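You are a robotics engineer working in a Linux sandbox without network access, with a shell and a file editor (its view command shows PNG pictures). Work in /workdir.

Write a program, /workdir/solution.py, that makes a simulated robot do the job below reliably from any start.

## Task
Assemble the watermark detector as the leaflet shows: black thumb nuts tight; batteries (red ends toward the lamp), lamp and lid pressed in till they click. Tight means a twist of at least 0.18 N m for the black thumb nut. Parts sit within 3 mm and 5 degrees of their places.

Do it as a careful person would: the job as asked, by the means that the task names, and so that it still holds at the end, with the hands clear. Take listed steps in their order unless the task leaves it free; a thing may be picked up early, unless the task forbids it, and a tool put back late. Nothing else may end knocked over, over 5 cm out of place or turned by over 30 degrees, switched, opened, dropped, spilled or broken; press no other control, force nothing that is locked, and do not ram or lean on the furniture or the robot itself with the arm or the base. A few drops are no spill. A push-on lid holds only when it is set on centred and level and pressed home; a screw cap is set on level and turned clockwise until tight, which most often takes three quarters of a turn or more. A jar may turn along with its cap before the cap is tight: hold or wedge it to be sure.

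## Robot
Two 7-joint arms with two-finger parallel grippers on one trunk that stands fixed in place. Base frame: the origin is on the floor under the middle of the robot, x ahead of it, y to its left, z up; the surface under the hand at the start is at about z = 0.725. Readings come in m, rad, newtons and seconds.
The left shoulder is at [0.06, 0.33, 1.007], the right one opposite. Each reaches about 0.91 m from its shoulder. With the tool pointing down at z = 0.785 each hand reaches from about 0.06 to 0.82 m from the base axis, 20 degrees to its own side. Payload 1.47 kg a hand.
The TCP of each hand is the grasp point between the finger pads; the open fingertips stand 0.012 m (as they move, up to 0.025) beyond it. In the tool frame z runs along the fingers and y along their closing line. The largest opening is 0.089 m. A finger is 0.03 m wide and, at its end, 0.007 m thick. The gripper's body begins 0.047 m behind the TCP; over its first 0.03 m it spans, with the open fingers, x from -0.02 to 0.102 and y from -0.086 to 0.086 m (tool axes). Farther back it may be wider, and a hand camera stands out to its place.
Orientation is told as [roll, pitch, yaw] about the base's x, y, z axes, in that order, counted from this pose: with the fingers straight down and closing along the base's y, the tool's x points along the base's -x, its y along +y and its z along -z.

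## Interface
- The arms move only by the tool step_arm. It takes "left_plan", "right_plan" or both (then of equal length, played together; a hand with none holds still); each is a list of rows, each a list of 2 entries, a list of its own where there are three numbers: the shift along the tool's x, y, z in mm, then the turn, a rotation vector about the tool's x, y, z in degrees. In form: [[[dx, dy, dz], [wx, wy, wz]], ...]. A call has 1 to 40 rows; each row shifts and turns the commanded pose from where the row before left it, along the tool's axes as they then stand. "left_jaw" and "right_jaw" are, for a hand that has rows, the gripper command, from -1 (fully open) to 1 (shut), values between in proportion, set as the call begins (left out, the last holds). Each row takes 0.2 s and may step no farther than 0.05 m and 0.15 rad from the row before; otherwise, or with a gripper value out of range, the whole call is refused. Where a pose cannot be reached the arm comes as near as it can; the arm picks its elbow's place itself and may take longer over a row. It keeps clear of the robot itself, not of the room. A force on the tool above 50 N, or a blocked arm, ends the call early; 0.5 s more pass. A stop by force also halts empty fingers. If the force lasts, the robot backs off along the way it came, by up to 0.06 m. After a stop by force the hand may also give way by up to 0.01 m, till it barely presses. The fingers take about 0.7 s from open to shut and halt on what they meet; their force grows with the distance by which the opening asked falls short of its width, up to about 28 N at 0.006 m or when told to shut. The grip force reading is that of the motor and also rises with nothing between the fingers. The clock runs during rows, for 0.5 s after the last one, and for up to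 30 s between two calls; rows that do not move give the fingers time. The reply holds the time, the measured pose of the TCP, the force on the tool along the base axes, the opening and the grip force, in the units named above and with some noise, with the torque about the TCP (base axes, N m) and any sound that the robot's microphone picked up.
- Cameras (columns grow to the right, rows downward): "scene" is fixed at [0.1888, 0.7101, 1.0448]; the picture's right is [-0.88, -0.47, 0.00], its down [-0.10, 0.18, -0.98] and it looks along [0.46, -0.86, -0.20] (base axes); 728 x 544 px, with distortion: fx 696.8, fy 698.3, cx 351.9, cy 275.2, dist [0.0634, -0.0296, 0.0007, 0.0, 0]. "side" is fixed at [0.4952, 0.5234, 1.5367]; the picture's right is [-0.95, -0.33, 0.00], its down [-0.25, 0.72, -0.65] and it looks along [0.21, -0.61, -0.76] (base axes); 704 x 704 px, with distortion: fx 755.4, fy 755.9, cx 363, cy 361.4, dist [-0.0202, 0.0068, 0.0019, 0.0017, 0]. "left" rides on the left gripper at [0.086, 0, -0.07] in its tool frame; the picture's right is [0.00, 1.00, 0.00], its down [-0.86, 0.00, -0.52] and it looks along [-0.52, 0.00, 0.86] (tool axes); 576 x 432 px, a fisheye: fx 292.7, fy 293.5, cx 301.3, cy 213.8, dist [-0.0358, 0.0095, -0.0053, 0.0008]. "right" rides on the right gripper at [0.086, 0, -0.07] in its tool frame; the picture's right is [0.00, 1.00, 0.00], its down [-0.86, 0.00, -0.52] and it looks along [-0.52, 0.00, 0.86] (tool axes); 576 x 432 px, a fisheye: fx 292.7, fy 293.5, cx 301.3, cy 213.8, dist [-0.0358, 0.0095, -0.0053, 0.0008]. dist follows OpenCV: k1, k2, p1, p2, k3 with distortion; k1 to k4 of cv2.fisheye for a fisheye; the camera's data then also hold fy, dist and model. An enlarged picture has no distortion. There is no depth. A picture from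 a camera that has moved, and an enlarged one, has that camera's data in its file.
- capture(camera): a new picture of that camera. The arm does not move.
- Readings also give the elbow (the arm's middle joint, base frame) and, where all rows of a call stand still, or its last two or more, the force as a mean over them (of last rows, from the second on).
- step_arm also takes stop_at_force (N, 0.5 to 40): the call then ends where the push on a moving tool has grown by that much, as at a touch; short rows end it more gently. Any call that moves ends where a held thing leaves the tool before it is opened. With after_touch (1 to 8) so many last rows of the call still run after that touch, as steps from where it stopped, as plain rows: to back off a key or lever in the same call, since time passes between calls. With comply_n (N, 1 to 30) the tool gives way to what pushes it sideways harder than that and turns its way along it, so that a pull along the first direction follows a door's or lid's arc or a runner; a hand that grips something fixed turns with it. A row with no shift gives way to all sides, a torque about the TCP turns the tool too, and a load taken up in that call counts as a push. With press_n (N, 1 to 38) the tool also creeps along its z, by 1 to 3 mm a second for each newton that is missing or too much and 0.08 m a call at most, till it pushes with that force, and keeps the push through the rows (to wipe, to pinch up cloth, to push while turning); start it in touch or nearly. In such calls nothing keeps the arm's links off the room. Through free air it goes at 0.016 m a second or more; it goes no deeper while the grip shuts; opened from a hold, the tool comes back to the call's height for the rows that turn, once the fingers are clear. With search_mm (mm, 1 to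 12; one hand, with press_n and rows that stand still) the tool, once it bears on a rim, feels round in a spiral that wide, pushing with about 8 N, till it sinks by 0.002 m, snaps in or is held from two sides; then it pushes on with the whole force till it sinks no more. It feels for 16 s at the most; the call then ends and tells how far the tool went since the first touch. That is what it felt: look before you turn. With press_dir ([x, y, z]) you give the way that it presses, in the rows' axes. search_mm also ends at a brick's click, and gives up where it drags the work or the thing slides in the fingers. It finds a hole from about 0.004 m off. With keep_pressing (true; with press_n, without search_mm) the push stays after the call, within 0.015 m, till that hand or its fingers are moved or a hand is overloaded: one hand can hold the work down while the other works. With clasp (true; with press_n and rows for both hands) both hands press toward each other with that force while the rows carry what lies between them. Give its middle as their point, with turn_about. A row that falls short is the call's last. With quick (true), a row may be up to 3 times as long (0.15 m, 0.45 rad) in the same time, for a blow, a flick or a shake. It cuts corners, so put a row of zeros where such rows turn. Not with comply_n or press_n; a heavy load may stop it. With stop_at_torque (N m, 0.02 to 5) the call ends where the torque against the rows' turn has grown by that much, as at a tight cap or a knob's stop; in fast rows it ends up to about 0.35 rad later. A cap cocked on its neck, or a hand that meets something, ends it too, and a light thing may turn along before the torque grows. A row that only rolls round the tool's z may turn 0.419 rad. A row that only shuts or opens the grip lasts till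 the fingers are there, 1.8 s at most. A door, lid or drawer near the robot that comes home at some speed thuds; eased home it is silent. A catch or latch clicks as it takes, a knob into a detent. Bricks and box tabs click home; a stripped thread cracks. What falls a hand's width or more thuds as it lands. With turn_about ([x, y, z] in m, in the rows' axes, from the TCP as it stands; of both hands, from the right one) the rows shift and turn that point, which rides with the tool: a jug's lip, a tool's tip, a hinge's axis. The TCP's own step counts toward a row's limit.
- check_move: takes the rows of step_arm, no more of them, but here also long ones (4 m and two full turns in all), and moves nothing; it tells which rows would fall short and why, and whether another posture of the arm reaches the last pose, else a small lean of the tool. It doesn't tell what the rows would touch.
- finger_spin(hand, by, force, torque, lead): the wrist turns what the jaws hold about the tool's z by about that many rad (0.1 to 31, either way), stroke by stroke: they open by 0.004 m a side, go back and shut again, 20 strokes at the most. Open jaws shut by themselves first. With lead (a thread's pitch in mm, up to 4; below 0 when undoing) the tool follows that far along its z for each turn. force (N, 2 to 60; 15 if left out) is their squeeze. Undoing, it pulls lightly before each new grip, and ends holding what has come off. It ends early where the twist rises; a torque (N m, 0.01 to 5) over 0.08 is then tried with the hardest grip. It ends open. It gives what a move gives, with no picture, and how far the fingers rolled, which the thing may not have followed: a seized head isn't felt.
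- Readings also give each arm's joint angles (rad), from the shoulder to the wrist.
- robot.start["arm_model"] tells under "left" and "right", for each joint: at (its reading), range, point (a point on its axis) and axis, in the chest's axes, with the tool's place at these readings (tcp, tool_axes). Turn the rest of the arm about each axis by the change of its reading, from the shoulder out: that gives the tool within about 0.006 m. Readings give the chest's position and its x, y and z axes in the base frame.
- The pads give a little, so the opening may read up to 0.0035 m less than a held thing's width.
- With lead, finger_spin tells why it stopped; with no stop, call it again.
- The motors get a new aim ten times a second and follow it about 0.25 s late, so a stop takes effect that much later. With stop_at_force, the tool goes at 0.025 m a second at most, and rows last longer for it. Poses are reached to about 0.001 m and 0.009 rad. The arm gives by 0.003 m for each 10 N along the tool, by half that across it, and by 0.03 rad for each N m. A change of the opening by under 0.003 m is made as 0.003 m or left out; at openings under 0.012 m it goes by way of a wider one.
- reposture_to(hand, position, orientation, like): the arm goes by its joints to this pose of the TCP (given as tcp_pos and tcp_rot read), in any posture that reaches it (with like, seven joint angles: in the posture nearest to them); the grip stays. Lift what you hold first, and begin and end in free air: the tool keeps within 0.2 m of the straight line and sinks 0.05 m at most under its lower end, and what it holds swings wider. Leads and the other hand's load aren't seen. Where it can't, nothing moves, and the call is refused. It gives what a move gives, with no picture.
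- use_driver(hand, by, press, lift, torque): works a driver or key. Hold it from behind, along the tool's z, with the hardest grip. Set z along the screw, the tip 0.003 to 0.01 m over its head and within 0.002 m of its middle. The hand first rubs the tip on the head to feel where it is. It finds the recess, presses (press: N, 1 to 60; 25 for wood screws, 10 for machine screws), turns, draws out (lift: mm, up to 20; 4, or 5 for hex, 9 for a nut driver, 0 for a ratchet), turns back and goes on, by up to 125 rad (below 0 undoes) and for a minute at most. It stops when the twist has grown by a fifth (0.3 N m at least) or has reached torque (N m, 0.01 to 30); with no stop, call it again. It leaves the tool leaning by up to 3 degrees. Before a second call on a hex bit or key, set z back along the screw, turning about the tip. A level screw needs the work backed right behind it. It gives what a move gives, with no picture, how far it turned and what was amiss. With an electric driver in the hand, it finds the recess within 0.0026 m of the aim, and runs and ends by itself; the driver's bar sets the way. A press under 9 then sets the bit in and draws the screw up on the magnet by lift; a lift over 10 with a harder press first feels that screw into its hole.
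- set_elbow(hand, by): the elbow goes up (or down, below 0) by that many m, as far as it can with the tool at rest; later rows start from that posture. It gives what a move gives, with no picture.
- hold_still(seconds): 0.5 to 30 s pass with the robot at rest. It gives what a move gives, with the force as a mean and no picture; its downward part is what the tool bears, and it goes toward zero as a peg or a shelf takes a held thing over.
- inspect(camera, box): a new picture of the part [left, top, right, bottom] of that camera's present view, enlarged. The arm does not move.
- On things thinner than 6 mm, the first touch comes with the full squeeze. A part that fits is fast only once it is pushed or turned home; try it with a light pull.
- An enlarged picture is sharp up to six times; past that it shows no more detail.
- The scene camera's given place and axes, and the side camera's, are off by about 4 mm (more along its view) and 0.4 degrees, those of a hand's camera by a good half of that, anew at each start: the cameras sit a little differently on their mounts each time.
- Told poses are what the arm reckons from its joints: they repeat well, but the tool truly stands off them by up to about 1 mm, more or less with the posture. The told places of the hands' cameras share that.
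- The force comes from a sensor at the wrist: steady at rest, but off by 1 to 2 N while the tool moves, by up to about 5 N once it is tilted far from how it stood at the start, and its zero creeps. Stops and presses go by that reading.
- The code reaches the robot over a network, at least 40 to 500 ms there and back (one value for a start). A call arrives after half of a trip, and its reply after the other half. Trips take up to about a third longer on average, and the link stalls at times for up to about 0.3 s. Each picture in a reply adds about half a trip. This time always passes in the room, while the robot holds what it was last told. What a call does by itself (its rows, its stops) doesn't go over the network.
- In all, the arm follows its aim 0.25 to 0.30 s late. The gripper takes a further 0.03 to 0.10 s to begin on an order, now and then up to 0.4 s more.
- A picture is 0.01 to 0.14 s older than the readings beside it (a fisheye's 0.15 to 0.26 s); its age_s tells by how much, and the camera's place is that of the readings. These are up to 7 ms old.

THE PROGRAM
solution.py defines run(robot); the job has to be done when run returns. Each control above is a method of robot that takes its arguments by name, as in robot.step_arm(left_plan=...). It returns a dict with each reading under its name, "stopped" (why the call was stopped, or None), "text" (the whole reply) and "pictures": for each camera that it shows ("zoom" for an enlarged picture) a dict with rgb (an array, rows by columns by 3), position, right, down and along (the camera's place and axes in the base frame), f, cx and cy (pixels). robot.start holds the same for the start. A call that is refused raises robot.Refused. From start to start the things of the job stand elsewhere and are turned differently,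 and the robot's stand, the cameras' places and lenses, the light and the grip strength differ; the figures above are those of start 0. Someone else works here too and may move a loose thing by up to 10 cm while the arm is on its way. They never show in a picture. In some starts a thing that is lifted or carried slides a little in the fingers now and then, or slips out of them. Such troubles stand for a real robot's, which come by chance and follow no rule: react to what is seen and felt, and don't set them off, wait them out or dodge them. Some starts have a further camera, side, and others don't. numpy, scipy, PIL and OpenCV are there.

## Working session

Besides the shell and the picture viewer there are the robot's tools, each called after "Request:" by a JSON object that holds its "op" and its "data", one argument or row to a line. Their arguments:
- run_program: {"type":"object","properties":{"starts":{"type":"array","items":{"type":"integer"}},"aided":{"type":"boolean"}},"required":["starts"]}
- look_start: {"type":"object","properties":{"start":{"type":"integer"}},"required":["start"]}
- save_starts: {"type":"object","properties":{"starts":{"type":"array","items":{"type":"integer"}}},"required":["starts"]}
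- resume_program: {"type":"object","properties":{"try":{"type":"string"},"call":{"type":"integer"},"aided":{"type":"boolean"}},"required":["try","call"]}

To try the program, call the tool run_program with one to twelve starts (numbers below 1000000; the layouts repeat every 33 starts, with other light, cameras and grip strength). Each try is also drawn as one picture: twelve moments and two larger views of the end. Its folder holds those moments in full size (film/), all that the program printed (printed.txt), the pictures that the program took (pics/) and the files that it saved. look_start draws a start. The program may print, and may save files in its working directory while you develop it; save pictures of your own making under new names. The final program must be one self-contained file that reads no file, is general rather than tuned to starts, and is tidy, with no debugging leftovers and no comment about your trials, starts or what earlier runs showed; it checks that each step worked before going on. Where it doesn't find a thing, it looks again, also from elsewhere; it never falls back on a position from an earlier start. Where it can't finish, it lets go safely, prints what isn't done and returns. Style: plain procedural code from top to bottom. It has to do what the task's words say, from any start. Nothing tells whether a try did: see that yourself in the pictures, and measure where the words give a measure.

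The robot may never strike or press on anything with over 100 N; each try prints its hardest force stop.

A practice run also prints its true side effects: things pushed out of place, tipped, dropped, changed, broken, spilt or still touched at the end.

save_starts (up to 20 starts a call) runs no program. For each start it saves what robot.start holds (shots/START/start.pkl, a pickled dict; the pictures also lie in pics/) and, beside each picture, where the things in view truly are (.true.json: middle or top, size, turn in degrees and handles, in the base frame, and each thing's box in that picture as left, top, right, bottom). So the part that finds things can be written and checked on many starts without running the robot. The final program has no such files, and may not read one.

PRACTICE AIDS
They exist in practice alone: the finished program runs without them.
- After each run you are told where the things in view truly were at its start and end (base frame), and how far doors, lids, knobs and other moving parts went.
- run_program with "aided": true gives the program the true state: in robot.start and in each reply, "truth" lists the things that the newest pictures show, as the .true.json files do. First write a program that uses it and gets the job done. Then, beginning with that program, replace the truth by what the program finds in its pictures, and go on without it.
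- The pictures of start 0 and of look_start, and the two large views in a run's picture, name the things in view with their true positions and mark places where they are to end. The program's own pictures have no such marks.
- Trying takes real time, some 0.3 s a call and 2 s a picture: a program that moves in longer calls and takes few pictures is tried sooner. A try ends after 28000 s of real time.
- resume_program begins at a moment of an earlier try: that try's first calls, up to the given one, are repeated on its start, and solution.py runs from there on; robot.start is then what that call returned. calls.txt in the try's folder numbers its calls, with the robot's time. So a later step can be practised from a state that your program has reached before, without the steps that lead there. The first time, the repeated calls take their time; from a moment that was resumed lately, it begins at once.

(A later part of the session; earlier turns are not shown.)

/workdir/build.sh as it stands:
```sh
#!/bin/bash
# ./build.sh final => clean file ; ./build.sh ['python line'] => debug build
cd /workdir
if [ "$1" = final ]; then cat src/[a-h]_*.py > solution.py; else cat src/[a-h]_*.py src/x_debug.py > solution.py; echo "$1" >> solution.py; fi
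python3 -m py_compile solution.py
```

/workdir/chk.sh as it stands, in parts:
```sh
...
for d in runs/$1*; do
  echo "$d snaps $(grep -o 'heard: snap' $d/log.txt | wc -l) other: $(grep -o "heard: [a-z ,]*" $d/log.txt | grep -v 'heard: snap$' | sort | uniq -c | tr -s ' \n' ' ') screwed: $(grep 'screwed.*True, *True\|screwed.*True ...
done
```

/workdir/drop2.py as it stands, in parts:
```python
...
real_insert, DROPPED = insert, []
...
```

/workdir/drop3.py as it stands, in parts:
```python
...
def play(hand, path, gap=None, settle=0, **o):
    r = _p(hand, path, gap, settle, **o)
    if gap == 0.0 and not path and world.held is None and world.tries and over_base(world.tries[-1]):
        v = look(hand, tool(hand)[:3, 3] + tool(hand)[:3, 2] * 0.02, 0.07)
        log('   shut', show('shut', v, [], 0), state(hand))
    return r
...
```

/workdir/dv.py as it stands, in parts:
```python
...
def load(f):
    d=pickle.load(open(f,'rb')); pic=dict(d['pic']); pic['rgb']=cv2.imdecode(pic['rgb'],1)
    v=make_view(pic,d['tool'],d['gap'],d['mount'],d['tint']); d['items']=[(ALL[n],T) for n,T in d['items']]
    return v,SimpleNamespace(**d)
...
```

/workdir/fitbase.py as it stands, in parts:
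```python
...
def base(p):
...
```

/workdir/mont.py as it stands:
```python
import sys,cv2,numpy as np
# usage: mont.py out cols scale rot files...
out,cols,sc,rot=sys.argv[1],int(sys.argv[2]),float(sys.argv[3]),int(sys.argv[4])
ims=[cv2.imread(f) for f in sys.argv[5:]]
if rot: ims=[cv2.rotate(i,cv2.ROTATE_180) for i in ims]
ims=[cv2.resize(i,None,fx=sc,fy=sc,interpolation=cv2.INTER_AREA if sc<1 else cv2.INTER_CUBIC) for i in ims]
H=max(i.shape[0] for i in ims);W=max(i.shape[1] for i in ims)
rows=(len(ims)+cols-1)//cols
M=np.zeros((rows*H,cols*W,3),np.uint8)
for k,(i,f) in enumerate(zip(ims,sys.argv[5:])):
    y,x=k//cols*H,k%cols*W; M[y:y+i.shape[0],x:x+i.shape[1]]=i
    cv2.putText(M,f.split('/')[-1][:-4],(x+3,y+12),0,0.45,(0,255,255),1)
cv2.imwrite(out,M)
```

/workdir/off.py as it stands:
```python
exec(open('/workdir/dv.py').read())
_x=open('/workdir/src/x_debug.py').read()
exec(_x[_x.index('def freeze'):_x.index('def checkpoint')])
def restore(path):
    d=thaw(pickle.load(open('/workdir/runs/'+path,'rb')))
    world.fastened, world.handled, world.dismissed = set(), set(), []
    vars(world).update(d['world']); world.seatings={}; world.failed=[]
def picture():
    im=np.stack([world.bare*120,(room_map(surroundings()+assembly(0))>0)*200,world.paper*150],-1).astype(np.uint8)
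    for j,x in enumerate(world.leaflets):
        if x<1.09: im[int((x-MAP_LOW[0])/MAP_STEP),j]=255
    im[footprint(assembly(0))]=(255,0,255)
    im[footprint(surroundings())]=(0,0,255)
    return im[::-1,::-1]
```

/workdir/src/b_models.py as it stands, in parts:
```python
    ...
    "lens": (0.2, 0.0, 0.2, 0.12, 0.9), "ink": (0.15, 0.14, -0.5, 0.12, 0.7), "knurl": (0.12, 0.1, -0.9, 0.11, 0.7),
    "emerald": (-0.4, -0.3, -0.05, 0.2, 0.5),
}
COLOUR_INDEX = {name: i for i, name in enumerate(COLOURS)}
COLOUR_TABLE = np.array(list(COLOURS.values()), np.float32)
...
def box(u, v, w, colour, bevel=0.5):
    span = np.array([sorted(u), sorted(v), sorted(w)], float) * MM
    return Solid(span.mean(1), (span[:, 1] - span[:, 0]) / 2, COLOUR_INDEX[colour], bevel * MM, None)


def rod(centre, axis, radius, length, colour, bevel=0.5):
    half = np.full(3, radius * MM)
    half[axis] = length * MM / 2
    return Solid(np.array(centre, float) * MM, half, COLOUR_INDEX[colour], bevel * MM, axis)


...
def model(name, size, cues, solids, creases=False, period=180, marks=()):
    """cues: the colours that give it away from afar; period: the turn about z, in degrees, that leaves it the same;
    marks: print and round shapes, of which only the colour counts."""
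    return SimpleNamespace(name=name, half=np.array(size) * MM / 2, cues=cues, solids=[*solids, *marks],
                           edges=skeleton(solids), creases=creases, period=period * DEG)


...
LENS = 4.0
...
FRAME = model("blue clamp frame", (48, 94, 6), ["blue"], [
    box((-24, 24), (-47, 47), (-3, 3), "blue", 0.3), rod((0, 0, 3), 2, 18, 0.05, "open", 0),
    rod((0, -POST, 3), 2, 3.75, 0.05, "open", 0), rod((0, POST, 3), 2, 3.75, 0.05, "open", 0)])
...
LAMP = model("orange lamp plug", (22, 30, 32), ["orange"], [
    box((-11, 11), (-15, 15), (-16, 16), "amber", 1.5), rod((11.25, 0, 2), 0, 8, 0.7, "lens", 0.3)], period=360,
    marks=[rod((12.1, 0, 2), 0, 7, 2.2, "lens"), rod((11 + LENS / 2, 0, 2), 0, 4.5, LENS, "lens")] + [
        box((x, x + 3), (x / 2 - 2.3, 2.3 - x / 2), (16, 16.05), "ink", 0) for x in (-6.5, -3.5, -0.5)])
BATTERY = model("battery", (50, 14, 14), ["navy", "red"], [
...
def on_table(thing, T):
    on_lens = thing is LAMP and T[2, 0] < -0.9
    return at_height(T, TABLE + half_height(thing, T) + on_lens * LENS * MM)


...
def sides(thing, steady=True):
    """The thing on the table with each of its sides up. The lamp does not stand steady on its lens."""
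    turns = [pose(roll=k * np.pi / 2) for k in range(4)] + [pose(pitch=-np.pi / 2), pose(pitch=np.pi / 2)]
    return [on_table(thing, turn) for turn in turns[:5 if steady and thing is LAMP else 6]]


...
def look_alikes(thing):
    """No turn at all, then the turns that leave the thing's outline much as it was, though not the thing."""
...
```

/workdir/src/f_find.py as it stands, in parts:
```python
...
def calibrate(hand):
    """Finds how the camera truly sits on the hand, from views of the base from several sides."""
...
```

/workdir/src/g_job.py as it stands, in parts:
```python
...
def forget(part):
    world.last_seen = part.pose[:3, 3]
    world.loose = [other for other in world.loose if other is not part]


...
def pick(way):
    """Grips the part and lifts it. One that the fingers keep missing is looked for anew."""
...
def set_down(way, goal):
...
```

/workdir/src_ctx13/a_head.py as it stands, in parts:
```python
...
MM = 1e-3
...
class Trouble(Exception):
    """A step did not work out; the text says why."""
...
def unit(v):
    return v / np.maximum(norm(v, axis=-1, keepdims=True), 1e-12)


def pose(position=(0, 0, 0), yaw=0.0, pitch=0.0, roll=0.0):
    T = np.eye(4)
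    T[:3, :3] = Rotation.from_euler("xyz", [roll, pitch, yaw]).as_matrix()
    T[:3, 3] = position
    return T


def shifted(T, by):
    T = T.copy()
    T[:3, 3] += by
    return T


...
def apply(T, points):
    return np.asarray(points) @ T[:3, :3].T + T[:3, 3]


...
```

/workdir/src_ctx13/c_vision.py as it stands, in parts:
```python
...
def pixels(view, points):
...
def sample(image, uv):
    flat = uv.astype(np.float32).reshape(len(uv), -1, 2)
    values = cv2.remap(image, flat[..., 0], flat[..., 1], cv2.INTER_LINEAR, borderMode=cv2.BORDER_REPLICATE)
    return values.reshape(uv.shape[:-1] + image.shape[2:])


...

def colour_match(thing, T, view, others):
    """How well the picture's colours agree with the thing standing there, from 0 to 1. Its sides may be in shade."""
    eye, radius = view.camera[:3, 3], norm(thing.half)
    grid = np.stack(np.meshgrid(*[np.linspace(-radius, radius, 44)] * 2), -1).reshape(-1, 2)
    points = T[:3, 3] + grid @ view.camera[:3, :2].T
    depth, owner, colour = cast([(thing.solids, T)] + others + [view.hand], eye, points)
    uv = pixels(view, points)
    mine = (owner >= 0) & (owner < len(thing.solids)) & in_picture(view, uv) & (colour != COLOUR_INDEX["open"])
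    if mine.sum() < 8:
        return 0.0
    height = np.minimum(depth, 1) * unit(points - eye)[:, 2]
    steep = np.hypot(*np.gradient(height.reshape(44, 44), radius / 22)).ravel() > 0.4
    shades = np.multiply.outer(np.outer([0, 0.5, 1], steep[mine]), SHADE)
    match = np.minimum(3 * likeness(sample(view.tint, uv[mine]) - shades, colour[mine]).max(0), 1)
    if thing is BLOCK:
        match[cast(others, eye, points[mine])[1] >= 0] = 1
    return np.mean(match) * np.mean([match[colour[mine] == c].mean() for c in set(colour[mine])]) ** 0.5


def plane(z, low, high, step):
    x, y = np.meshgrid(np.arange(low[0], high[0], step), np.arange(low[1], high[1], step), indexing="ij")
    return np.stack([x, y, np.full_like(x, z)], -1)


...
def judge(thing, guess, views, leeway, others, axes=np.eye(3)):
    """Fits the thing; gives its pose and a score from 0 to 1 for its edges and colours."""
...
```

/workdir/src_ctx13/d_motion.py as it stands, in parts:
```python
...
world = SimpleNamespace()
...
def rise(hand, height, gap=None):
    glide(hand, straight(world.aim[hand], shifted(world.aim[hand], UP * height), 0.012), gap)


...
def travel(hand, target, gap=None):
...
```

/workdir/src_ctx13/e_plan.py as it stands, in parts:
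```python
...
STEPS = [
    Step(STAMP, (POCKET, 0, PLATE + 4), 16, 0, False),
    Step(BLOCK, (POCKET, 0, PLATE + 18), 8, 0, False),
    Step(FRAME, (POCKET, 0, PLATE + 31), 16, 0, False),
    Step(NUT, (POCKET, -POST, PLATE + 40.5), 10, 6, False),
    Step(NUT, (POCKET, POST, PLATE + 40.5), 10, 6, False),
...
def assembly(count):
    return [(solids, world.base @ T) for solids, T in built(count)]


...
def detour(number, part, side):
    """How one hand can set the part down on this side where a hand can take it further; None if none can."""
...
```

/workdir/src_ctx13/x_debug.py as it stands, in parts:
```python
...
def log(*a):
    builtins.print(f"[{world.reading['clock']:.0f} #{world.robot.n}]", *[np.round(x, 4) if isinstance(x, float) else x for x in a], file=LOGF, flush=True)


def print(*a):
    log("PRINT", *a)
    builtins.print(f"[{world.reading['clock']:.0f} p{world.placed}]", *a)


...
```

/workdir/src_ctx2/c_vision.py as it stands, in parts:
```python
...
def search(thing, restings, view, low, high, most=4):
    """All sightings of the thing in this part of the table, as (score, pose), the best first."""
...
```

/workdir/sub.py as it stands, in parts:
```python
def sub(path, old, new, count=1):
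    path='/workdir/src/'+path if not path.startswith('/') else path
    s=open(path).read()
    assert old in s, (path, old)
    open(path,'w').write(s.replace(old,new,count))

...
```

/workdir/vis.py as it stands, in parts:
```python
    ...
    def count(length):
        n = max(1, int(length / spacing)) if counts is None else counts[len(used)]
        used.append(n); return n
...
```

View /tmp/m.png

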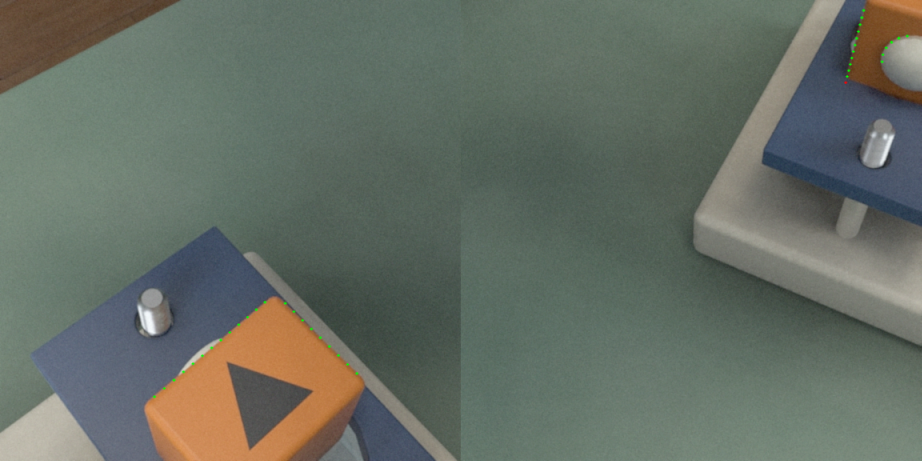

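```bash
cd /workdir && cat > drop4.py <<'E'
ATTEMPTS = 16
DONE = []
_c = choose
def choose(number, parts):
    if STEPS[number].thing is LAMP and 'lens' not in DONE:
        way = detour(number, parts[0], sides(LAMP, False)[5])
        if way:
            DONE.append('lens')
            calibrate(way.hand); pick(way); set_down(way, way.goal); forget(way.part)
            raise Trouble("DROP lamp on lens")
    return _c(number, parts)
def insert(number, way):
    if STEPS[number].thing is not FRAME or DONE.count('post') >= 2:
        return real_insert(number, way)
    DONE.append('post')
    rng = np.random.default_rng(int(world.reading["clock"] * 1000))
    T = shifted(world.base @ way.seat, world.base[:3, :3] @ np.array([rng.uniform(-6, 6), rng.choice([-1, 1]) * rng.uniform(35, 48), 22]) * MM)
    travel(way.hand, T @ inv(way.held))
    play(way.hand, [], way.width + 14 * MM, settle=3)
    rise(way.hand, 0.05)
    play(way.hand, [], 0.0, settle=1)
    raise Trouble("DROP frame on post")
E
./build.sh "$(cat drop2.py)
$(cat drop4.py)
TIMES, KEEP = 0, [[0,1,2,6]]"
```

```text
(no output)
```

Request:
{"op": "run_program", "data": {
  "starts": [17,4,12]
}}

```text
start 17: the program ran to its end; ended at 815 s after 274 calls; force stops 0; side effects: none; picture: runs/052_start17/film.png
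truly, at the start (base frame, m): detector base middle [0.661, 0.052, 0.758], turned 89.0 degrees; stamp plate middle [0.503, -0.09, 0.729], turned -82.0 degrees; clear acrylic block middle [0.584, -0.235, 0.735], turned -95.0 degrees; blue clamp frame middle [0.696, -0.213, 0.74], turned -105.0 degrees; green filter slide middle [0.733, 0.205, 0.756], turned -106.0 degrees; black thumb nut middle [0.526, 0.078, 0.731], turned -67.0 degrees; black thumb nut middle [0.468, -0.299, 0.731], turned 103.0 degrees; orange lamp plug middle [0.597, 0.222, 0.741], turned -92.0 degrees; battery middle [0.638, 0.296, 0.736], turned -88.0 degrees; battery middle [0.69, 0.298, 0.736], turned -88.0 degrees; grey battery lid middle [0.512, 0.176, 0.734], turned 110.0 degrees; battery rest middle [0.663, 0.297, 0.729], turned -88.0 degrees; orange index tab middle [0.52, -0.405, 0.738], turned -99.0 degrees; purple index tab middle [0.595, -0.405, 0.738], turned -81.0 degrees; frame rest middle [0.696, -0.213, 0.731], turned -105.0 degrees; filter holder middle [0.733, 0.205, 0.735], turned -16.0 degrees
truly, at the end (base frame, m): detector base middle [0.66, 0.052, 0.758], turned 90.0 degrees; stamp plate middle [0.661, 0.115, 0.751], turned 90.0 degrees; clear acrylic block middle [0.661, 0.115, 0.765], turned 90.0 degrees; blue clamp frame middle [0.661, 0.115, 0.778], turned -90.0 degrees; green filter slide middle [0.733, 0.205, 0.756], turned -106.0 degrees; black thumb nut middle [0.526, 0.078, 0.731], turned -67.0 degrees; black thumb nut middle [0.468, -0.299, 0.731], turned 103.0 degrees; orange lamp plug middle [0.66, 0.053, 0.763], turned 90.0 degrees; battery middle [0.638, 0.296, 0.736], turned -88.0 degrees; battery middle [0.69, 0.298, 0.736], turned -88.0 degrees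; grey battery lid middle [0.512, 0.176, 0.734], turned 110.0 degrees; green index tab middle [0.52, -0.47, 0.738], turned -88.0 degrees; orange index tab middle [0.52, -0.405, 0.738], turned -99.0 degrees; comb rail middle [0.59, -0.543, 0.759], turned 0.0 degrees; red index tab middle [0.595, -0.47, 0.738], turned -83.0 degrees; purple index tab middle [0.595, -0.405, 0.738], turned -81.0 degrees
[241 p2] Trouble: DROP frame on post
[348 p2] Trouble: DROP frame on post
[599 p3] Trouble: DROP lamp on lens
[654 p3] Trouble: the orange lamp plug lies otherwise than it seemed
[707 p3] Trouble: the orange lamp plug lies otherwise than it seemed

start 4: the program ran to its end; ended at 547 s after 255 calls; force stops 0; side effects: none; picture: runs/052_start4/film.png
truly, at the start (base frame, m): detector base middle [0.592, 0.015, 0.758], turned -75.0 degrees; stamp plate middle [0.509, -0.162, 0.729], turned -72.0 degrees; clear acrylic block middle [0.49, -0.242, 0.735], turned -74.0 degrees; blue clamp frame middle [0.65, -0.16, 0.74], turned -101.0 degrees; green filter slide middle [0.664, 0.214, 0.756], turned -87.0 degrees; black thumb nut middle [0.415, -0.009, 0.731], turned 179.0 degrees; black thumb nut middle [0.777, -0.231, 0.731], turned -75.0 degrees; orange lamp plug middle [0.443, 0.068, 0.741], turned -65.0 degrees; battery middle [0.621, 0.298, 0.736], turned -81.0 degrees; battery middle [0.672, 0.306, 0.736], turned -81.0 degrees; grey battery lid middle [0.411, 0.209, 0.734], turned 47.0 degrees; frame rest middle [0.65, -0.16, 0.731], turned -101.0 degrees; purple index tab middle [0.545, -0.405, 0.738], turned -81.0 degrees; battery rest middle [0.646, 0.302, 0.729], turned -81.0 degrees; orange index tab middle [0.47, -0.405, 0.738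], turned -99.0 degrees; blue index tab middle [0.62, -0.405, 0.738], turned -98.0 degrees
truly, at the end (base frame, m): detector base middle [0.592, 0.015, 0.758], turned -75.0 degrees; stamp plate middle [0.607, -0.045, 0.751], turned -76.0 degrees; clear acrylic block middle [0.608, -0.045, 0.765], turned -75.0 degrees; blue clamp frame middle [0.608, -0.044, 0.778], turned 105.0 degrees; green filter slide middle [0.664, 0.214, 0.756], turned -87.0 degrees; black thumb nut middle [0.415, -0.009, 0.731], turned 179.0 degrees; black thumb nut middle [0.777, -0.231, 0.731], turned -75.0 degrees; orange lamp plug middle [0.592, 0.015, 0.763], turned -75.0 degrees; battery middle [0.621, 0.298, 0.736], turned -81.0 degrees; battery middle [0.672, 0.306, 0.736], turned -81.0 degrees; grey battery lid middle [0.411, 0.209, 0.734], turned 47.0 degrees; green index tab middle [0.47, -0.47, 0.738], turned -88.0 degrees; orange index tab middle [0.47, -0.405, 0.738], turned -99.0 degrees; comb rail middle [0.54, -0.543, 0.759], turned 0.0 degrees; red index tab middle [0.545, -0.47, 0.738], turned -83.0 degrees; purple index tab middle [0.545, -0.405, 0.738], turned -81.0 degrees
[216 p2] Trouble: DROP frame on post
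[310 p2] Trouble: the right hand did not get where it was sent
[351 p2] Trouble: the right hand was stopped on its way (stopped in row 14 (right hand): the held thing left the tool; the commanded pose is now the measured one)
[467 p3] Trouble: the orange lamp plug is not where it was

start 12: the program ran to its end; ended at 1666 s after 582 calls; force stops 0; side effects: none; picture: runs/052_start12/film.png
truly, at the start (base frame, m): detector base middle [0.634, 0.042, 0.758], turned 76.0 degrees; stamp plate middle [0.5, -0.113, 0.729], turned -103.0 degrees; clear acrylic block middle [0.568, -0.237, 0.735], turned -83.0 degrees; blue clamp frame middle [0.732, -0.213, 0.74], turned -107.0 degrees; green filter slide middle [0.692, 0.235, 0.756], turned -86.0 degrees; black thumb nut middle [0.481, -0.219, 0.731], turned -127.0 degrees; black thumb nut middle [0.692, -0.33, 0.731], turned -82.0 degrees; orange lamp plug middle [0.597, 0.199, 0.741], turned -75.0 degrees; battery middle [0.707, 0.32, 0.736], turned -92.0 degrees; battery middle [0.759, 0.319, 0.736], turned -92.0 degrees; grey battery lid middle [0.541, 0.279, 0.734], turned -35.0 degrees; filter holder middle [0.692, 0.235, 0.735], turned 4.0 degrees; battery rest middle [0.732, 0.32, 0.729], turned -92.0 degrees; orange index tab middle [0.52, -0.405, 0.738], turned -99.0 degrees; frame rest middle [0.732, -0.213, 0.731], turned -107.0 degrees; purple index tab middle [0.595, -0.405, 0.738], turned -82.0 degrees
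truly, at the end (base frame, m): detector base middle [0.633, 0.042, 0.758], turned 76.0 degrees; stamp plate middle [0.649, 0.103, 0.751], turned -105.0 degrees; clear acrylic block middle [0.649, 0.103, 0.765], turned 76.0 degrees; blue clamp frame middle [0.649, 0.102, 0.778], turned -104.0 degrees; green filter slide middle [0.692, 0.235, 0.756], turned -86.0 degrees; black thumb nut middle [0.481, -0.219, 0.731], turned -127.0 degrees; black thumb nut middle [0.692, -0.33, 0.731], turned -82.0 degrees; orange lamp plug middle [0.634, 0.043, 0.763], turned 75.0 degrees; battery middle [0.707, 0.32, 0.736], turned -92.0 degrees; battery middle [0.759, 0.319, 0.736], turned -92.0 degrees; grey battery lid middle [0.541, 0.279, 0.734], turned -35.0 degrees; green index tab middle [0.52, -0.47, 0.738], turned -88.0 degrees; orange index tab middle [0.52, -0.405, 0.738], turned -99.0 degrees; comb rail middle [0.59, -0.543, 0.759], turned 0.0 degrees; red index tab middle [0.595, -0.47, 0.738], turned -83.0 degrees; purple index tab middle [0.595, -0.405, 0.738], turned -82.0 degrees
[224 p2] Trouble: DROP frame on post
[616 p2] Trouble: DROP frame on post
[714 p2] Trouble: the left hand was stopped on its way (stopped in row 15 (left hand): the held thing left the tool; the commanded pose is now the measured one)
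[1000 p3] Trouble: DROP lamp on lens
[1040 p3] Trouble: the orange lamp plug lies otherwise than it seemed
[1057 p3] Trouble: the orange lamp plug lies otherwise than it seemed
[1063 p3] Trouble: the orange lamp plug can't be gripped as it seems to lie
[1116 p3] Trouble: the orange lamp plug lies otherwise than it seemed
[1132 p3] Trouble: the orange lamp plug lies otherwise than it seemed
[1235 p3] Trouble: the orange lamp plug lies otherwise than it seemed
[1282 p3] Trouble: the orange lamp plug lies otherwise than it seemed
[1288 p3] Trouble: the orange lamp plug can't be gripped as it seems to lie
[1339 p3] Trouble: the orange lamp plug lies otherwise than it seemed
[1487 p3] Trouble: the orange lamp plug does not sit in its place
```

```bash
cd /workdir && sed 's/np.float64//g; s/array//g; s/  */ /g' runs/052_start12/log.txt | awk '/DROP lamp/{f=1} f' | grep 'fathom\|sight\|PRINT\|closed\|seat_h' | cut -c1-200 | sed 's/orange lamp plug//' | head -34
```

```text
[1000 #318] PRINT Trouble: DROP lamp on lens
[1019 #327] fathom ['v081_fathom', 'v082_fathom']  [470. 122.24] score 0.9582 (([469.8 , 119.32, 740. ]), 'up', ([-1., 0., 0.]), 'heading', -75)
[1040 #330] sight FAILED v083_sight  [0.39 0.39 0.39 0.39 0.39 0.39 0.62 0.39 0.62 0.47 0.34 0.15 0.14 0.11 0.1 0.62] at [470.29 119.59 739.48] -56 base None
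[1040 #330] PRINT Trouble: the  lies otherwise than it seemed
[1057 #336] sight FAILED v084_sight  [0.66 0.66 0.93 0.65 0.93 0.36 0.38 0.57 0.57 0.22 0.22 0.93] at [470.06 119.25 739.52] -65 base None
[1057 #336] PRINT Trouble: the  lies otherwise than it seemed
[1063 #339] PRINT Trouble: the  can't be gripped as it seems to lie
[1090 #349] fathom ['v086_fathom', 'v087_fathom']  [470. 121.75] score 0.9215 (([470.11, 119.11, 740. ]), 'up', ([-1., 0., 0.]), 'heading', 120)
[1116 #352] sight FAILED v088_sight  [0.39 0.61 0.39 0.39 0.39 0.39 0.39 0.39 0.61 0.47 0.35 0.12 0.12 0.09 0.09 0.61] at [470.29 119.53 739.57] -32 base None
[1116 #352] PRINT Trouble: the  lies otherwise than it seemed
[1132 #358] sight FAILED v089_sight  [0.67 0.96 0.67 0.67 0.95 0.37 0.38 0.62 0.62 0.24 0.24 0.96] at [470.49 119.32 739.61] -71 base None
[1132 #358] PRINT Trouble: the  lies otherwise than it seemed
[1212 #385] fathom ['v091_fathom', 'v092_fathom']  [502.5 129.88] score 0.9502 (([502.45, 127.65, 740. ]), 'up', ([-1., 0., 0.]), 'heading', 105)
[1235 #387] sight FAILED v093_sight  [0.47 0.68 0.69 0.67 0.69 0.27 0.29 0.67 0.67 0.26 0.26 0.67] at [502.87 126.61 739.05] 5 base None
[1235 #387] PRINT Trouble: the  lies otherwise than it seemed
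[1282 #402] sight FAILED v094_sight  [0.69 0.69 0.96 0.68 0.95 0.37 0.37 0.69 0.47 0.26 0.18 0.96] at [502.5 127.6 739.97] -76 base None
[1282 #402] PRINT Trouble: the  lies otherwise than it seemed
[1288 #405] PRINT Trouble: the  can't be gripped as it seems to lie
[1312 #415] fathom ['v096_fathom', 'v097_fathom']  [502.5 130.1] score 0.9445 (([502.56, 127.21, 740. ]), 'up', ([-1., -0., 0.]), 'heading', -29)
[1339 #418] sight FAILED v098_sight  [0.67 0.67 0.95 0.67 0.95 0.37 0.35 0.58 0.58 0.22 0.22 0.95] at [502.25 127.65 740.03] -78 base None
[1339 #418] PRINT Trouble: the  lies otherwise than it seemed
[1357 #424] sight v099_sight  [0.95 0.49 0.49 0.95 0.49 0.95 0.68 0.67 0.95 0.37 0.29 0.67 0.67 0.26 0.26] at [502.17 128.42 739.42] -16 base None
[1364 #428] closed tcp [498.1 145.6 763.3] F [-0.3, 0.8, -0.4] T [-0.1, -0.02, 0.0] gap 0.0299 gf 27.8 j7 2.75
[1487 #511] fathom ['v110_fathom', 'v111_fathom']  [632.83 40.28] score 0.9275 (([633.53, 40.2 , 763.76]), 'up', ([ 0., 0., -1.]), 'heading', 75)
[1487 #511] seat_height FAILED v112_seat  [0.16 0.13 0.28 0.05 0.07 0.18 0.08 0.28 0. 0. 0.16 0.16 0.19 0.11 0.18 0.18 0.16 0.17 0.2 0.13 0.13 0.14 0.29 0.19 0.2 0.31 0.26 0.23 0.17 0.
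[1487 #511] PRINT Trouble: the  does not sit in its place
[1525 #516] sight v113_sight  [0.92 0.9 0.73 0.92 0.54 0.69 0.94 0.53 0.53 0.62 0.62] at [633.66 41.09 763.08] -105 base None
[1532 #520] closed tcp [638.5 58.8 795.7] F [-0.3, 0.8, 0.9] T [-0.11, -0.04, 0.09] gap 0.0299 gf 27.3 j7 1.98
[1561 #529] sight v114_sight  [0.89 0.9 0.91 0.49 0.62 0.43 0.27 0.28 0.49 0.49] at [484.83 -17.28 736.17] 92 base None
[1569 #534] closed tcp [487.7 -34.2 759.1] F [-0.4, 0.6, -0.8] T [0.14, 0.0, -0.04] gap 0.0299 gf 28.0 j7 -2.59
[1597 #543] sight v115_sight  [0.88 0.87 0.88 0.84 0.43 0.43 0.39 0.39 0.2 0.2 ] at [500.62 35.1 741.07] -80 base None
[1604 #547] closed tcp [501. 35.4 769.1] F [0.1, -0.1, 0.5] T [0.04, -0.01, 0.01] gap 0.0299 gf 28.1 j7 -2.57
[1649 #576] seat_height 1.25 v120_seat  [0.89 0.89 0.89 0.87 0.43 0.43 0.42 0.59 0.3 0.3 ] at [633.1 40.45 764.06] 75 base 0.93
```

```bash
cd /workdir/runs/052_start12 && python3 ../../mont.py /tmp/m.png 4 0.5 1 v081_fathom.jpg v082_fathom.jpg v083_sight.jpg v084_sight.jpg v088_sight.jpg v093_sight.jpg v098_sight.jpg v099_sight.jpg
```

```text
(no output)
```

View /tmp/m.png

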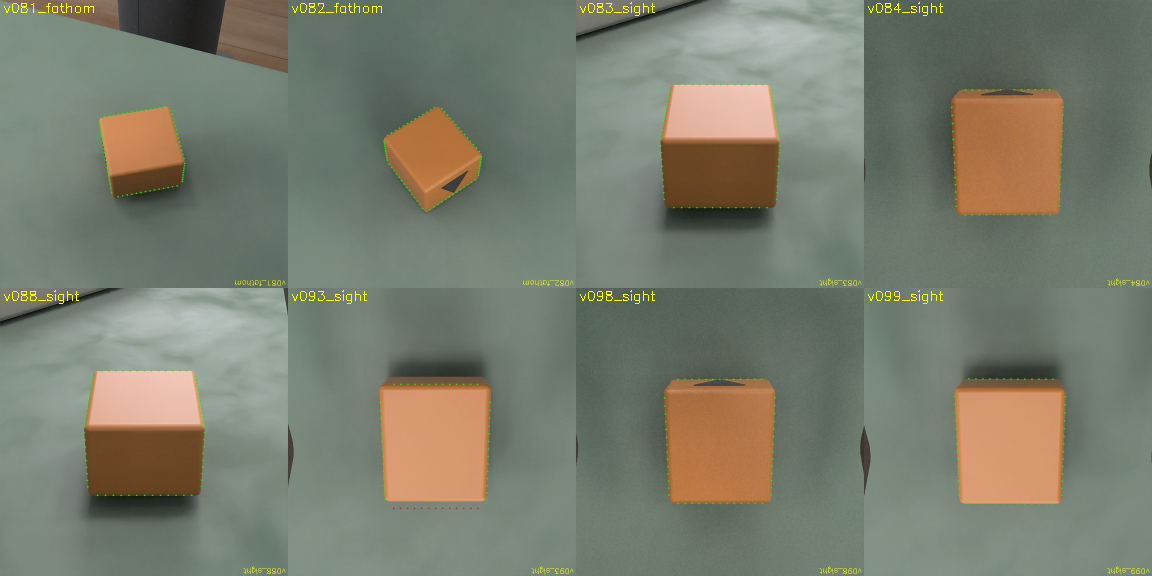

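```bash
cd /workdir && sed -n '/^def likeness/,/^$/p' src/c_vision.py; cat > t41.py <<'E'
exec(open('/workdir/off.py').read())
for run,nm in [('052_start12','v082_fathom'),('052_start12','v084_sight'),('052_start12','v098_sight'),('048_start13','v079_fathom'),('045_start1','v090_fathom'),('052_start12','v115_sight')]:
    v,d=load(f'runs/{run}/{nm}.pkl'); T0=d.items[0][1]
    if run=='048_start13': T0=on_table(LAMP,T0@pose(yaw=np.pi))
    for turn in (np.eye(4),pose(roll=np.pi)):
        T=T0@turn
        if unit(v.camera[:3,3]-apply(T,[0,0,.016]))@T[:3,2]<0: continue
        pts=apply(T,np.array([(x,0,16) for x in (-8,-7,-6,-5,-3,0,2,4,6)])*MM)
        t=sample(v.tint,pixels(v,pts)); print(nm,'facing %.2f'%(unit(v.camera[:3,3]-T[:3,3])@T[:3,2]),'cm %.2f'%colour_match(LAMP,T,v,[]),' '.join(str(x) for x in t.round(1)[[0,1,2,3,5,7,8]]))
E
python3 t41.py
```

```text
def likeness(tint, colour):
    c = COLOUR_TABLE[colour]
    hue = ((tint[..., 0] - c[..., 0]) ** 2 + (tint[..., 1] - c[..., 1]) ** 2) / c[..., 3] ** 2
    return np.exp(-0.5 * (hue + ((tint[..., 2] - c[..., 2]) / c[..., 4]) ** 2))

v082_fathom facing 0.40 cm 0.84 [ 0.7 -0.6 -0. ] [ 0.7 -0.6 -0. ] [ 0.7 -0.4 -0.1] [ 0.6 -0.3 -0.7] [ 0.1  0.1 -0.8] [ 0.1  0.1 -0.8] [ 0.1  0.1 -0.8]
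v084_sight facing 0.18 cm 0.67 [ 0.6 -0.4 -0. ] [ 0.6 -0.3 -0.1] [ 0.6 -0.3 -0.2] [ 0.5 -0.2 -0.4] [ 0.1  0.1 -0.5] [ 0.   0.1 -0.5] [ 0.   0.1 -0.5]
v098_sight facing 0.20 cm 0.67 [ 0.6 -0.4 -0. ] [ 0.6 -0.4 -0.1] [ 0.6 -0.3 -0.2] [ 0.5 -0.2 -0.5] [ 0.   0.1 -0.5] [ 0.   0.1 -0.5] [ 0.   0.1 -0.5]
v079_fathom facing 0.40 cm 0.89 [ 0.6 -0.5 -0.8] [ 0.6 -0.4 -0.9] [ 0.5 -0.3 -1.1] [ 0.3 -0.1 -1.4] [ 0.   0.  -1.4] [ 0.   0.  -1.4] [ 0.2 -0.  -1.4]
v090_fathom facing 0.43 cm 0.83 [ 0.4 -0.2 -1. ] [ 0.6 -0.4 -0.9] [ 0.6 -0.5 -0.9] [ 0.6 -0.3 -1. ] [ 0.1  0.1 -1.3] [ 0.   0.1 -1.3] [ 0.1  0.1 -1.4]
v115_sight facing 0.87 cm 0.88 [ 0.7 -0.3 -0. ] [ 0.6 -0.3 -0. ] [ 0.5 -0.2 -0.7] [ 0.2  0.1 -0.5] [ 0.2  0.1 -0.4] [ 0.2  0.1 -0.4] [ 0.1  0.1 -0.4]
```

```bash
cd /workdir && cat > t42.py <<'E'
src=open('/workdir/off.py').read()
exec(src)
import re,os
COLOUR_INDEX['plain']=len(COLOUR_INDEX); COLOUR_TABLE=np.r_[COLOUR_TABLE,COLOUR_TABLE[[COLOUR_INDEX['amber']]]]
body=LAMP.solids[:2]; dome=LAMP.solids[2:4]
ink=[box((x, x + 3), (x * 0.57 - 1.7, 1.7 - x * 0.57), (16, 16.05), "ink", 0) for x in (-4, -1)]
plain=[box((-4,2),(-3,3),(-16.05,-16),"plain",0),box((-4,2),(-15.05,15.05),(-3,3),"plain",0),box((-11.05,-11),(-3,3),(-3,3),"plain",0)]
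mk=lambda m: model("orange lamp plug",(22,30,32),["orange"],body,period=360,marks=m)
MS={'now':LAMP,'ink':mk(dome+ink),'ink+plain':mk(dome+ink+plain)}
def arrow_to(T,v):
    return max((T@t for t in (np.eye(4),pose(roll=np.pi))),key=lambda T: unit(v.camera[:3,3]-T[:3,3])@T[:3,2])
v,d=load('runs/052_start12/v084_sight.pkl'); A=arrow_to(d.items[0][1],v)
v,d=load('runs/052_start12/v098_sight.pkl'); B=arrow_to(d.items[0][1],v)
L=lambda n: load(f'runs/052_start12/{n}.pkl')[0]
G={'down':[([L(n) for n in ns],T,[]) for ns,T in [(['v081_fathom','v082_fathom'],A),(['v083_sight'],A),(['v084_sight'],A),(['v086_fathom','v087_fathom'],A),(['v091_fathom','v092_fathom'],B),(['v093_sight'],B),(['v096_fathom','v097_fathom'],B),(['v098_sight'],B),(['v099_sight'],B)]],'sight':[],'seat':[],'rec':[]}
for f in sorted(glob.glob('runs/04[036]*/log.txt')):
    run=os.path.dirname(f)
    for l in open(f):
        m=re.search(r'(v\d+_(sight|seat|rec)) orange lamp',l)
        if m and 'FAILED' not in l:
            v,d=load(f'{run}/{m.group(1)}.pkl'); T=d.items[0][1]; world.base=d.base
            o=assembly(6) if m.group(2)=='seat' else []
            if judge(LAMP,T,[v],(3,3,1,1,1,3),o)[1]>0.45: G[m.group(2)].append(([v],T,o))
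turns=look_alikes(LAMP)
for k,g in G.items():
    for name,M in MS.items():
        r=np.array([[judge(M,T@t,vs,(3,3,1,1,1,3),o)[1] for t in turns[:4]] for vs,T,o in g])
        mg=r[:,0]-r[:,1:].max(1)
        print(k,name,len(g),'score %.2f min %.2f'%(r[:,0].mean(),r[:,0].min()),'margin %.2f min %.2f'%(mg.mean(),mg.min()),mg if k=='down' else '',flush=True)
E
time python3 t42.py
```

```text
down now 9 score 0.75 min 0.63 margin -0.02 min -0.28 [-0.18  0.14 -0.28 -0.14 -0.02  0.21  0.14 -0.28  0.21]
down ink 9 score 0.83 min 0.63 margin 0.01 min -0.13 [-0.13  0.14  0.   -0.13  0.01  0.    0.15  0.   -0.  ]
down ink+plain 9 score 0.84 min 0.63 margin 0.02 min -0.06 [-0.06  0.1   0.   -0.05  0.04  0.    0.13  0.   -0.  ]
sight now 37 score 0.90 min 0.86 margin 0.11 min 0.02 
sight ink 37 score 0.91 min 0.87 margin 0.12 min 0.03 
sight ink+plain 37 score 0.91 min 0.87 margin 0.24 min 0.15 
seat now 34 score 0.88 min 0.64 margin 0.08 min 0.01 
seat ink 34 score 0.89 min 0.62 margin 0.10 min 0.03 
seat ink+plain 34 score 0.89 min 0.63 margin 0.20 min 0.11 
rec now 36 score 0.91 min 0.80 margin 0.04 min -0.05 
rec ink 36 score 0.92 min 0.82 margin 0.05 min -0.03 
rec ink+plain 36 score 0.93 min 0.82 margin 0.14 min -0.05 
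real	0m53.309s
user	0m51.358s
sys	0m1.539s
```

```bash
cd /workdir && sed -i "s/^turns=look_alikes(LAMP)/turns=look_alikes(LAMP)\nif len(sys.argv)>1:\n    M=MS['ink+plain']\n    for vs,T,o in G['down'][:1]+G['down'][3:5]:\n        for t in turns[:4]:\n            T2,sh=fit(M,T@t,vs,o,(3,3,1,1,1,3)); print(np.diag(t)[:3],'share %.2f'%sh,[round(float(colour_match(M,T2,v,o)),2) for v in vs],[round(float(unit(v.camera[:3,3]-T2[:3,3])@T2[:3,2]),2) for v in vs],T2[:3,3]*1000)\n    sys.exit()/" t42.py && python3 t42.py x
```

```text
[1. 1. 1.] share 1.00 [0.8, 0.97] [0.08, 0.39] [469.79 119.33 739.45]
[ 1. -1. -1.] share 1.00 [0.98, 0.9] [-0.08, -0.39] [469.79 119.33 739.45]
[-1.  1. -1.] share 0.81 [0.67, 0.58] [-0.08, -0.39] [469.79 119.33 739.45]
[-1. -1.  1.] share 0.81 [0.58, 0.67] [0.08, 0.39] [469.79 119.33 739.45]
[1. 1. 1.] share 0.97 [0.8, 0.96] [0.09, 0.4] [470.1  119.11 739.74]
[ 1. -1. -1.] share 0.97 [0.98, 0.89] [-0.09, -0.4] [470.1  119.11 739.74]
[-1.  1. -1.] share 0.78 [0.67, 0.57] [-0.09, -0.4] [470.1  119.11 739.74]
[-1. -1.  1.] share 0.79 [0.67, 0.67] [0.09, 0.4] [470.1  119.11 739.74]
[1. 1. 1.] share 1.00 [0.97, 0.96] [0.02, 0.44] [502.45 127.64 739.66]
[ 1. -1. -1.] share 1.00 [0.97, 0.88] [-0.02, -0.44] [502.45 127.64 739.66]
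[-1.  1. -1.] share 0.81 [0.67, 0.55] [-0.02, -0.44] [502.45 127.64 739.66]
[-1. -1.  1.] share 0.81 [0.67, 0.64] [0.02, 0.44] [502.45 127.64 739.66]
```

```bash
cd /workdir && cat > /tmp/e.py <<'E'
from sub import sub
sub('b_models.py', '''    marks=[rod((12.1, 0, 2), 0, 7, 2.2, "lens"), rod((11 + LENS / 2, 0, 2), 0, 4.5, LENS, "lens")] + [
        box((x, x + 3), (x / 2 - 2.3, 2.3 - x / 2), (16, 16.05), "ink", 0) for x in (-6.5, -3.5, -0.5)])''',
'''    marks=[rod((12.1, 0, 2), 0, 7, 2.2, "lens"), rod((11 + LENS / 2, 0, 2), 0, 4.5, LENS, "lens"),
           box((-4, -1), (-4, 4), (16, 16.05), "ink", 0), box((-1, 2), (-2.3, 2.3), (16, 16.05), "ink", 0),
           box((-4, 2), (-3, 3), (-16.05, -16), "unmarked", 0), box((-4, 2), (-15.05, 15.05), (-3, 3), "unmarked", 0),
           box((-11.05, -11), (-3, 3), (-3, 3), "unmarked", 0)])''')
sub('b_models.py', '''    "emerald": (-0.4, -0.3, -0.05, 0.2, 0.5),
''', '''    "emerald": (-0.4, -0.3, -0.05, 0.2, 0.5), "unmarked": (0.76, -0.6, -0.2, 0.36, 0.7),
''')
sub('b_models.py', 'marks: print and round shapes, of which only the colour counts.', 'marks: patches that tell its sides apart, of which only the colour counts.')
sub('c_vision.py', '''    return np.mean(match) * np.mean([match[colour[mine] == c].mean() for c in set(colour[mine])]) ** 0.5
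''', '''    kinds, counts = np.unique(colour[mine], return_counts=True)
    by_colour = np.average([match[colour[mine] == kind].mean() for kind in kinds], weights=np.minimum(counts, 8))
    return np.mean(match) * by_colour ** 0.5
''')
E
PYTHONPATH=. python3 /tmp/e.py && ./build.sh && sed -i "s/^MS=.*/MS={'now':LAMP}/" t42.py && python3 t42.py; cat > t43.py <<'E'
exec(open('/workdir/off.py').read())
import re,os,collections
new=colour_match
s=open('/workdir/src_ctx13/c_vision.py').read(); exec(s[s.index('def colour_match'):s.index('def plane')]); old=colour_match
R=collections.defaultdict(list)
for f in sorted(glob.glob('runs/04[68]*/v*_[sm][ie]*.pkl'))[::2]:
    v,d=load(f)
    if not d.items or d.items[0][0] is LAMP: continue
    th,T=d.items[0]; R[th.name].append(new(th,T,v,[])-old(th,T,v,[]))
for k,r in R.items(): print(k,len(r),np.round([np.mean(r),np.min(r),np.max(r)],3).tolist())
E
python3 t43.py
```

```text
down now 9 score 0.86 min 0.63 margin 0.03 min -0.00 [ 0.02  0.1   0.    0.01  0.04  0.    0.07  0.   -0.  ]
sight now 37 score 0.91 min 0.87 margin 0.24 min 0.15 
seat now 34 score 0.89 min 0.63 margin 0.19 min 0.11 
rec now 36 score 0.93 min 0.82 margin 0.15 min -0.04 
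stamp plate 60 [0.0, 0.0, 0.0]
clear acrylic block 64 [0.0, 0.0, 0.0]
blue clamp frame 51 [0.0, 0.0, 0.0]
black thumb nut 130 [0.0, 0.0, 0.0]
green filter slide 62 [0.0, 0.0, 0.0]
battery 108 [0.001, -0.001, 0.027]
grey battery lid 80 [0.0, 0.0, 0.0]
```

```bash
cd /workdir && ./build.sh "ATTEMPTS = 14" && tail -2 solution.py
```

```text
    log("real seconds", time.time() - t0)
ATTEMPTS = 14
```

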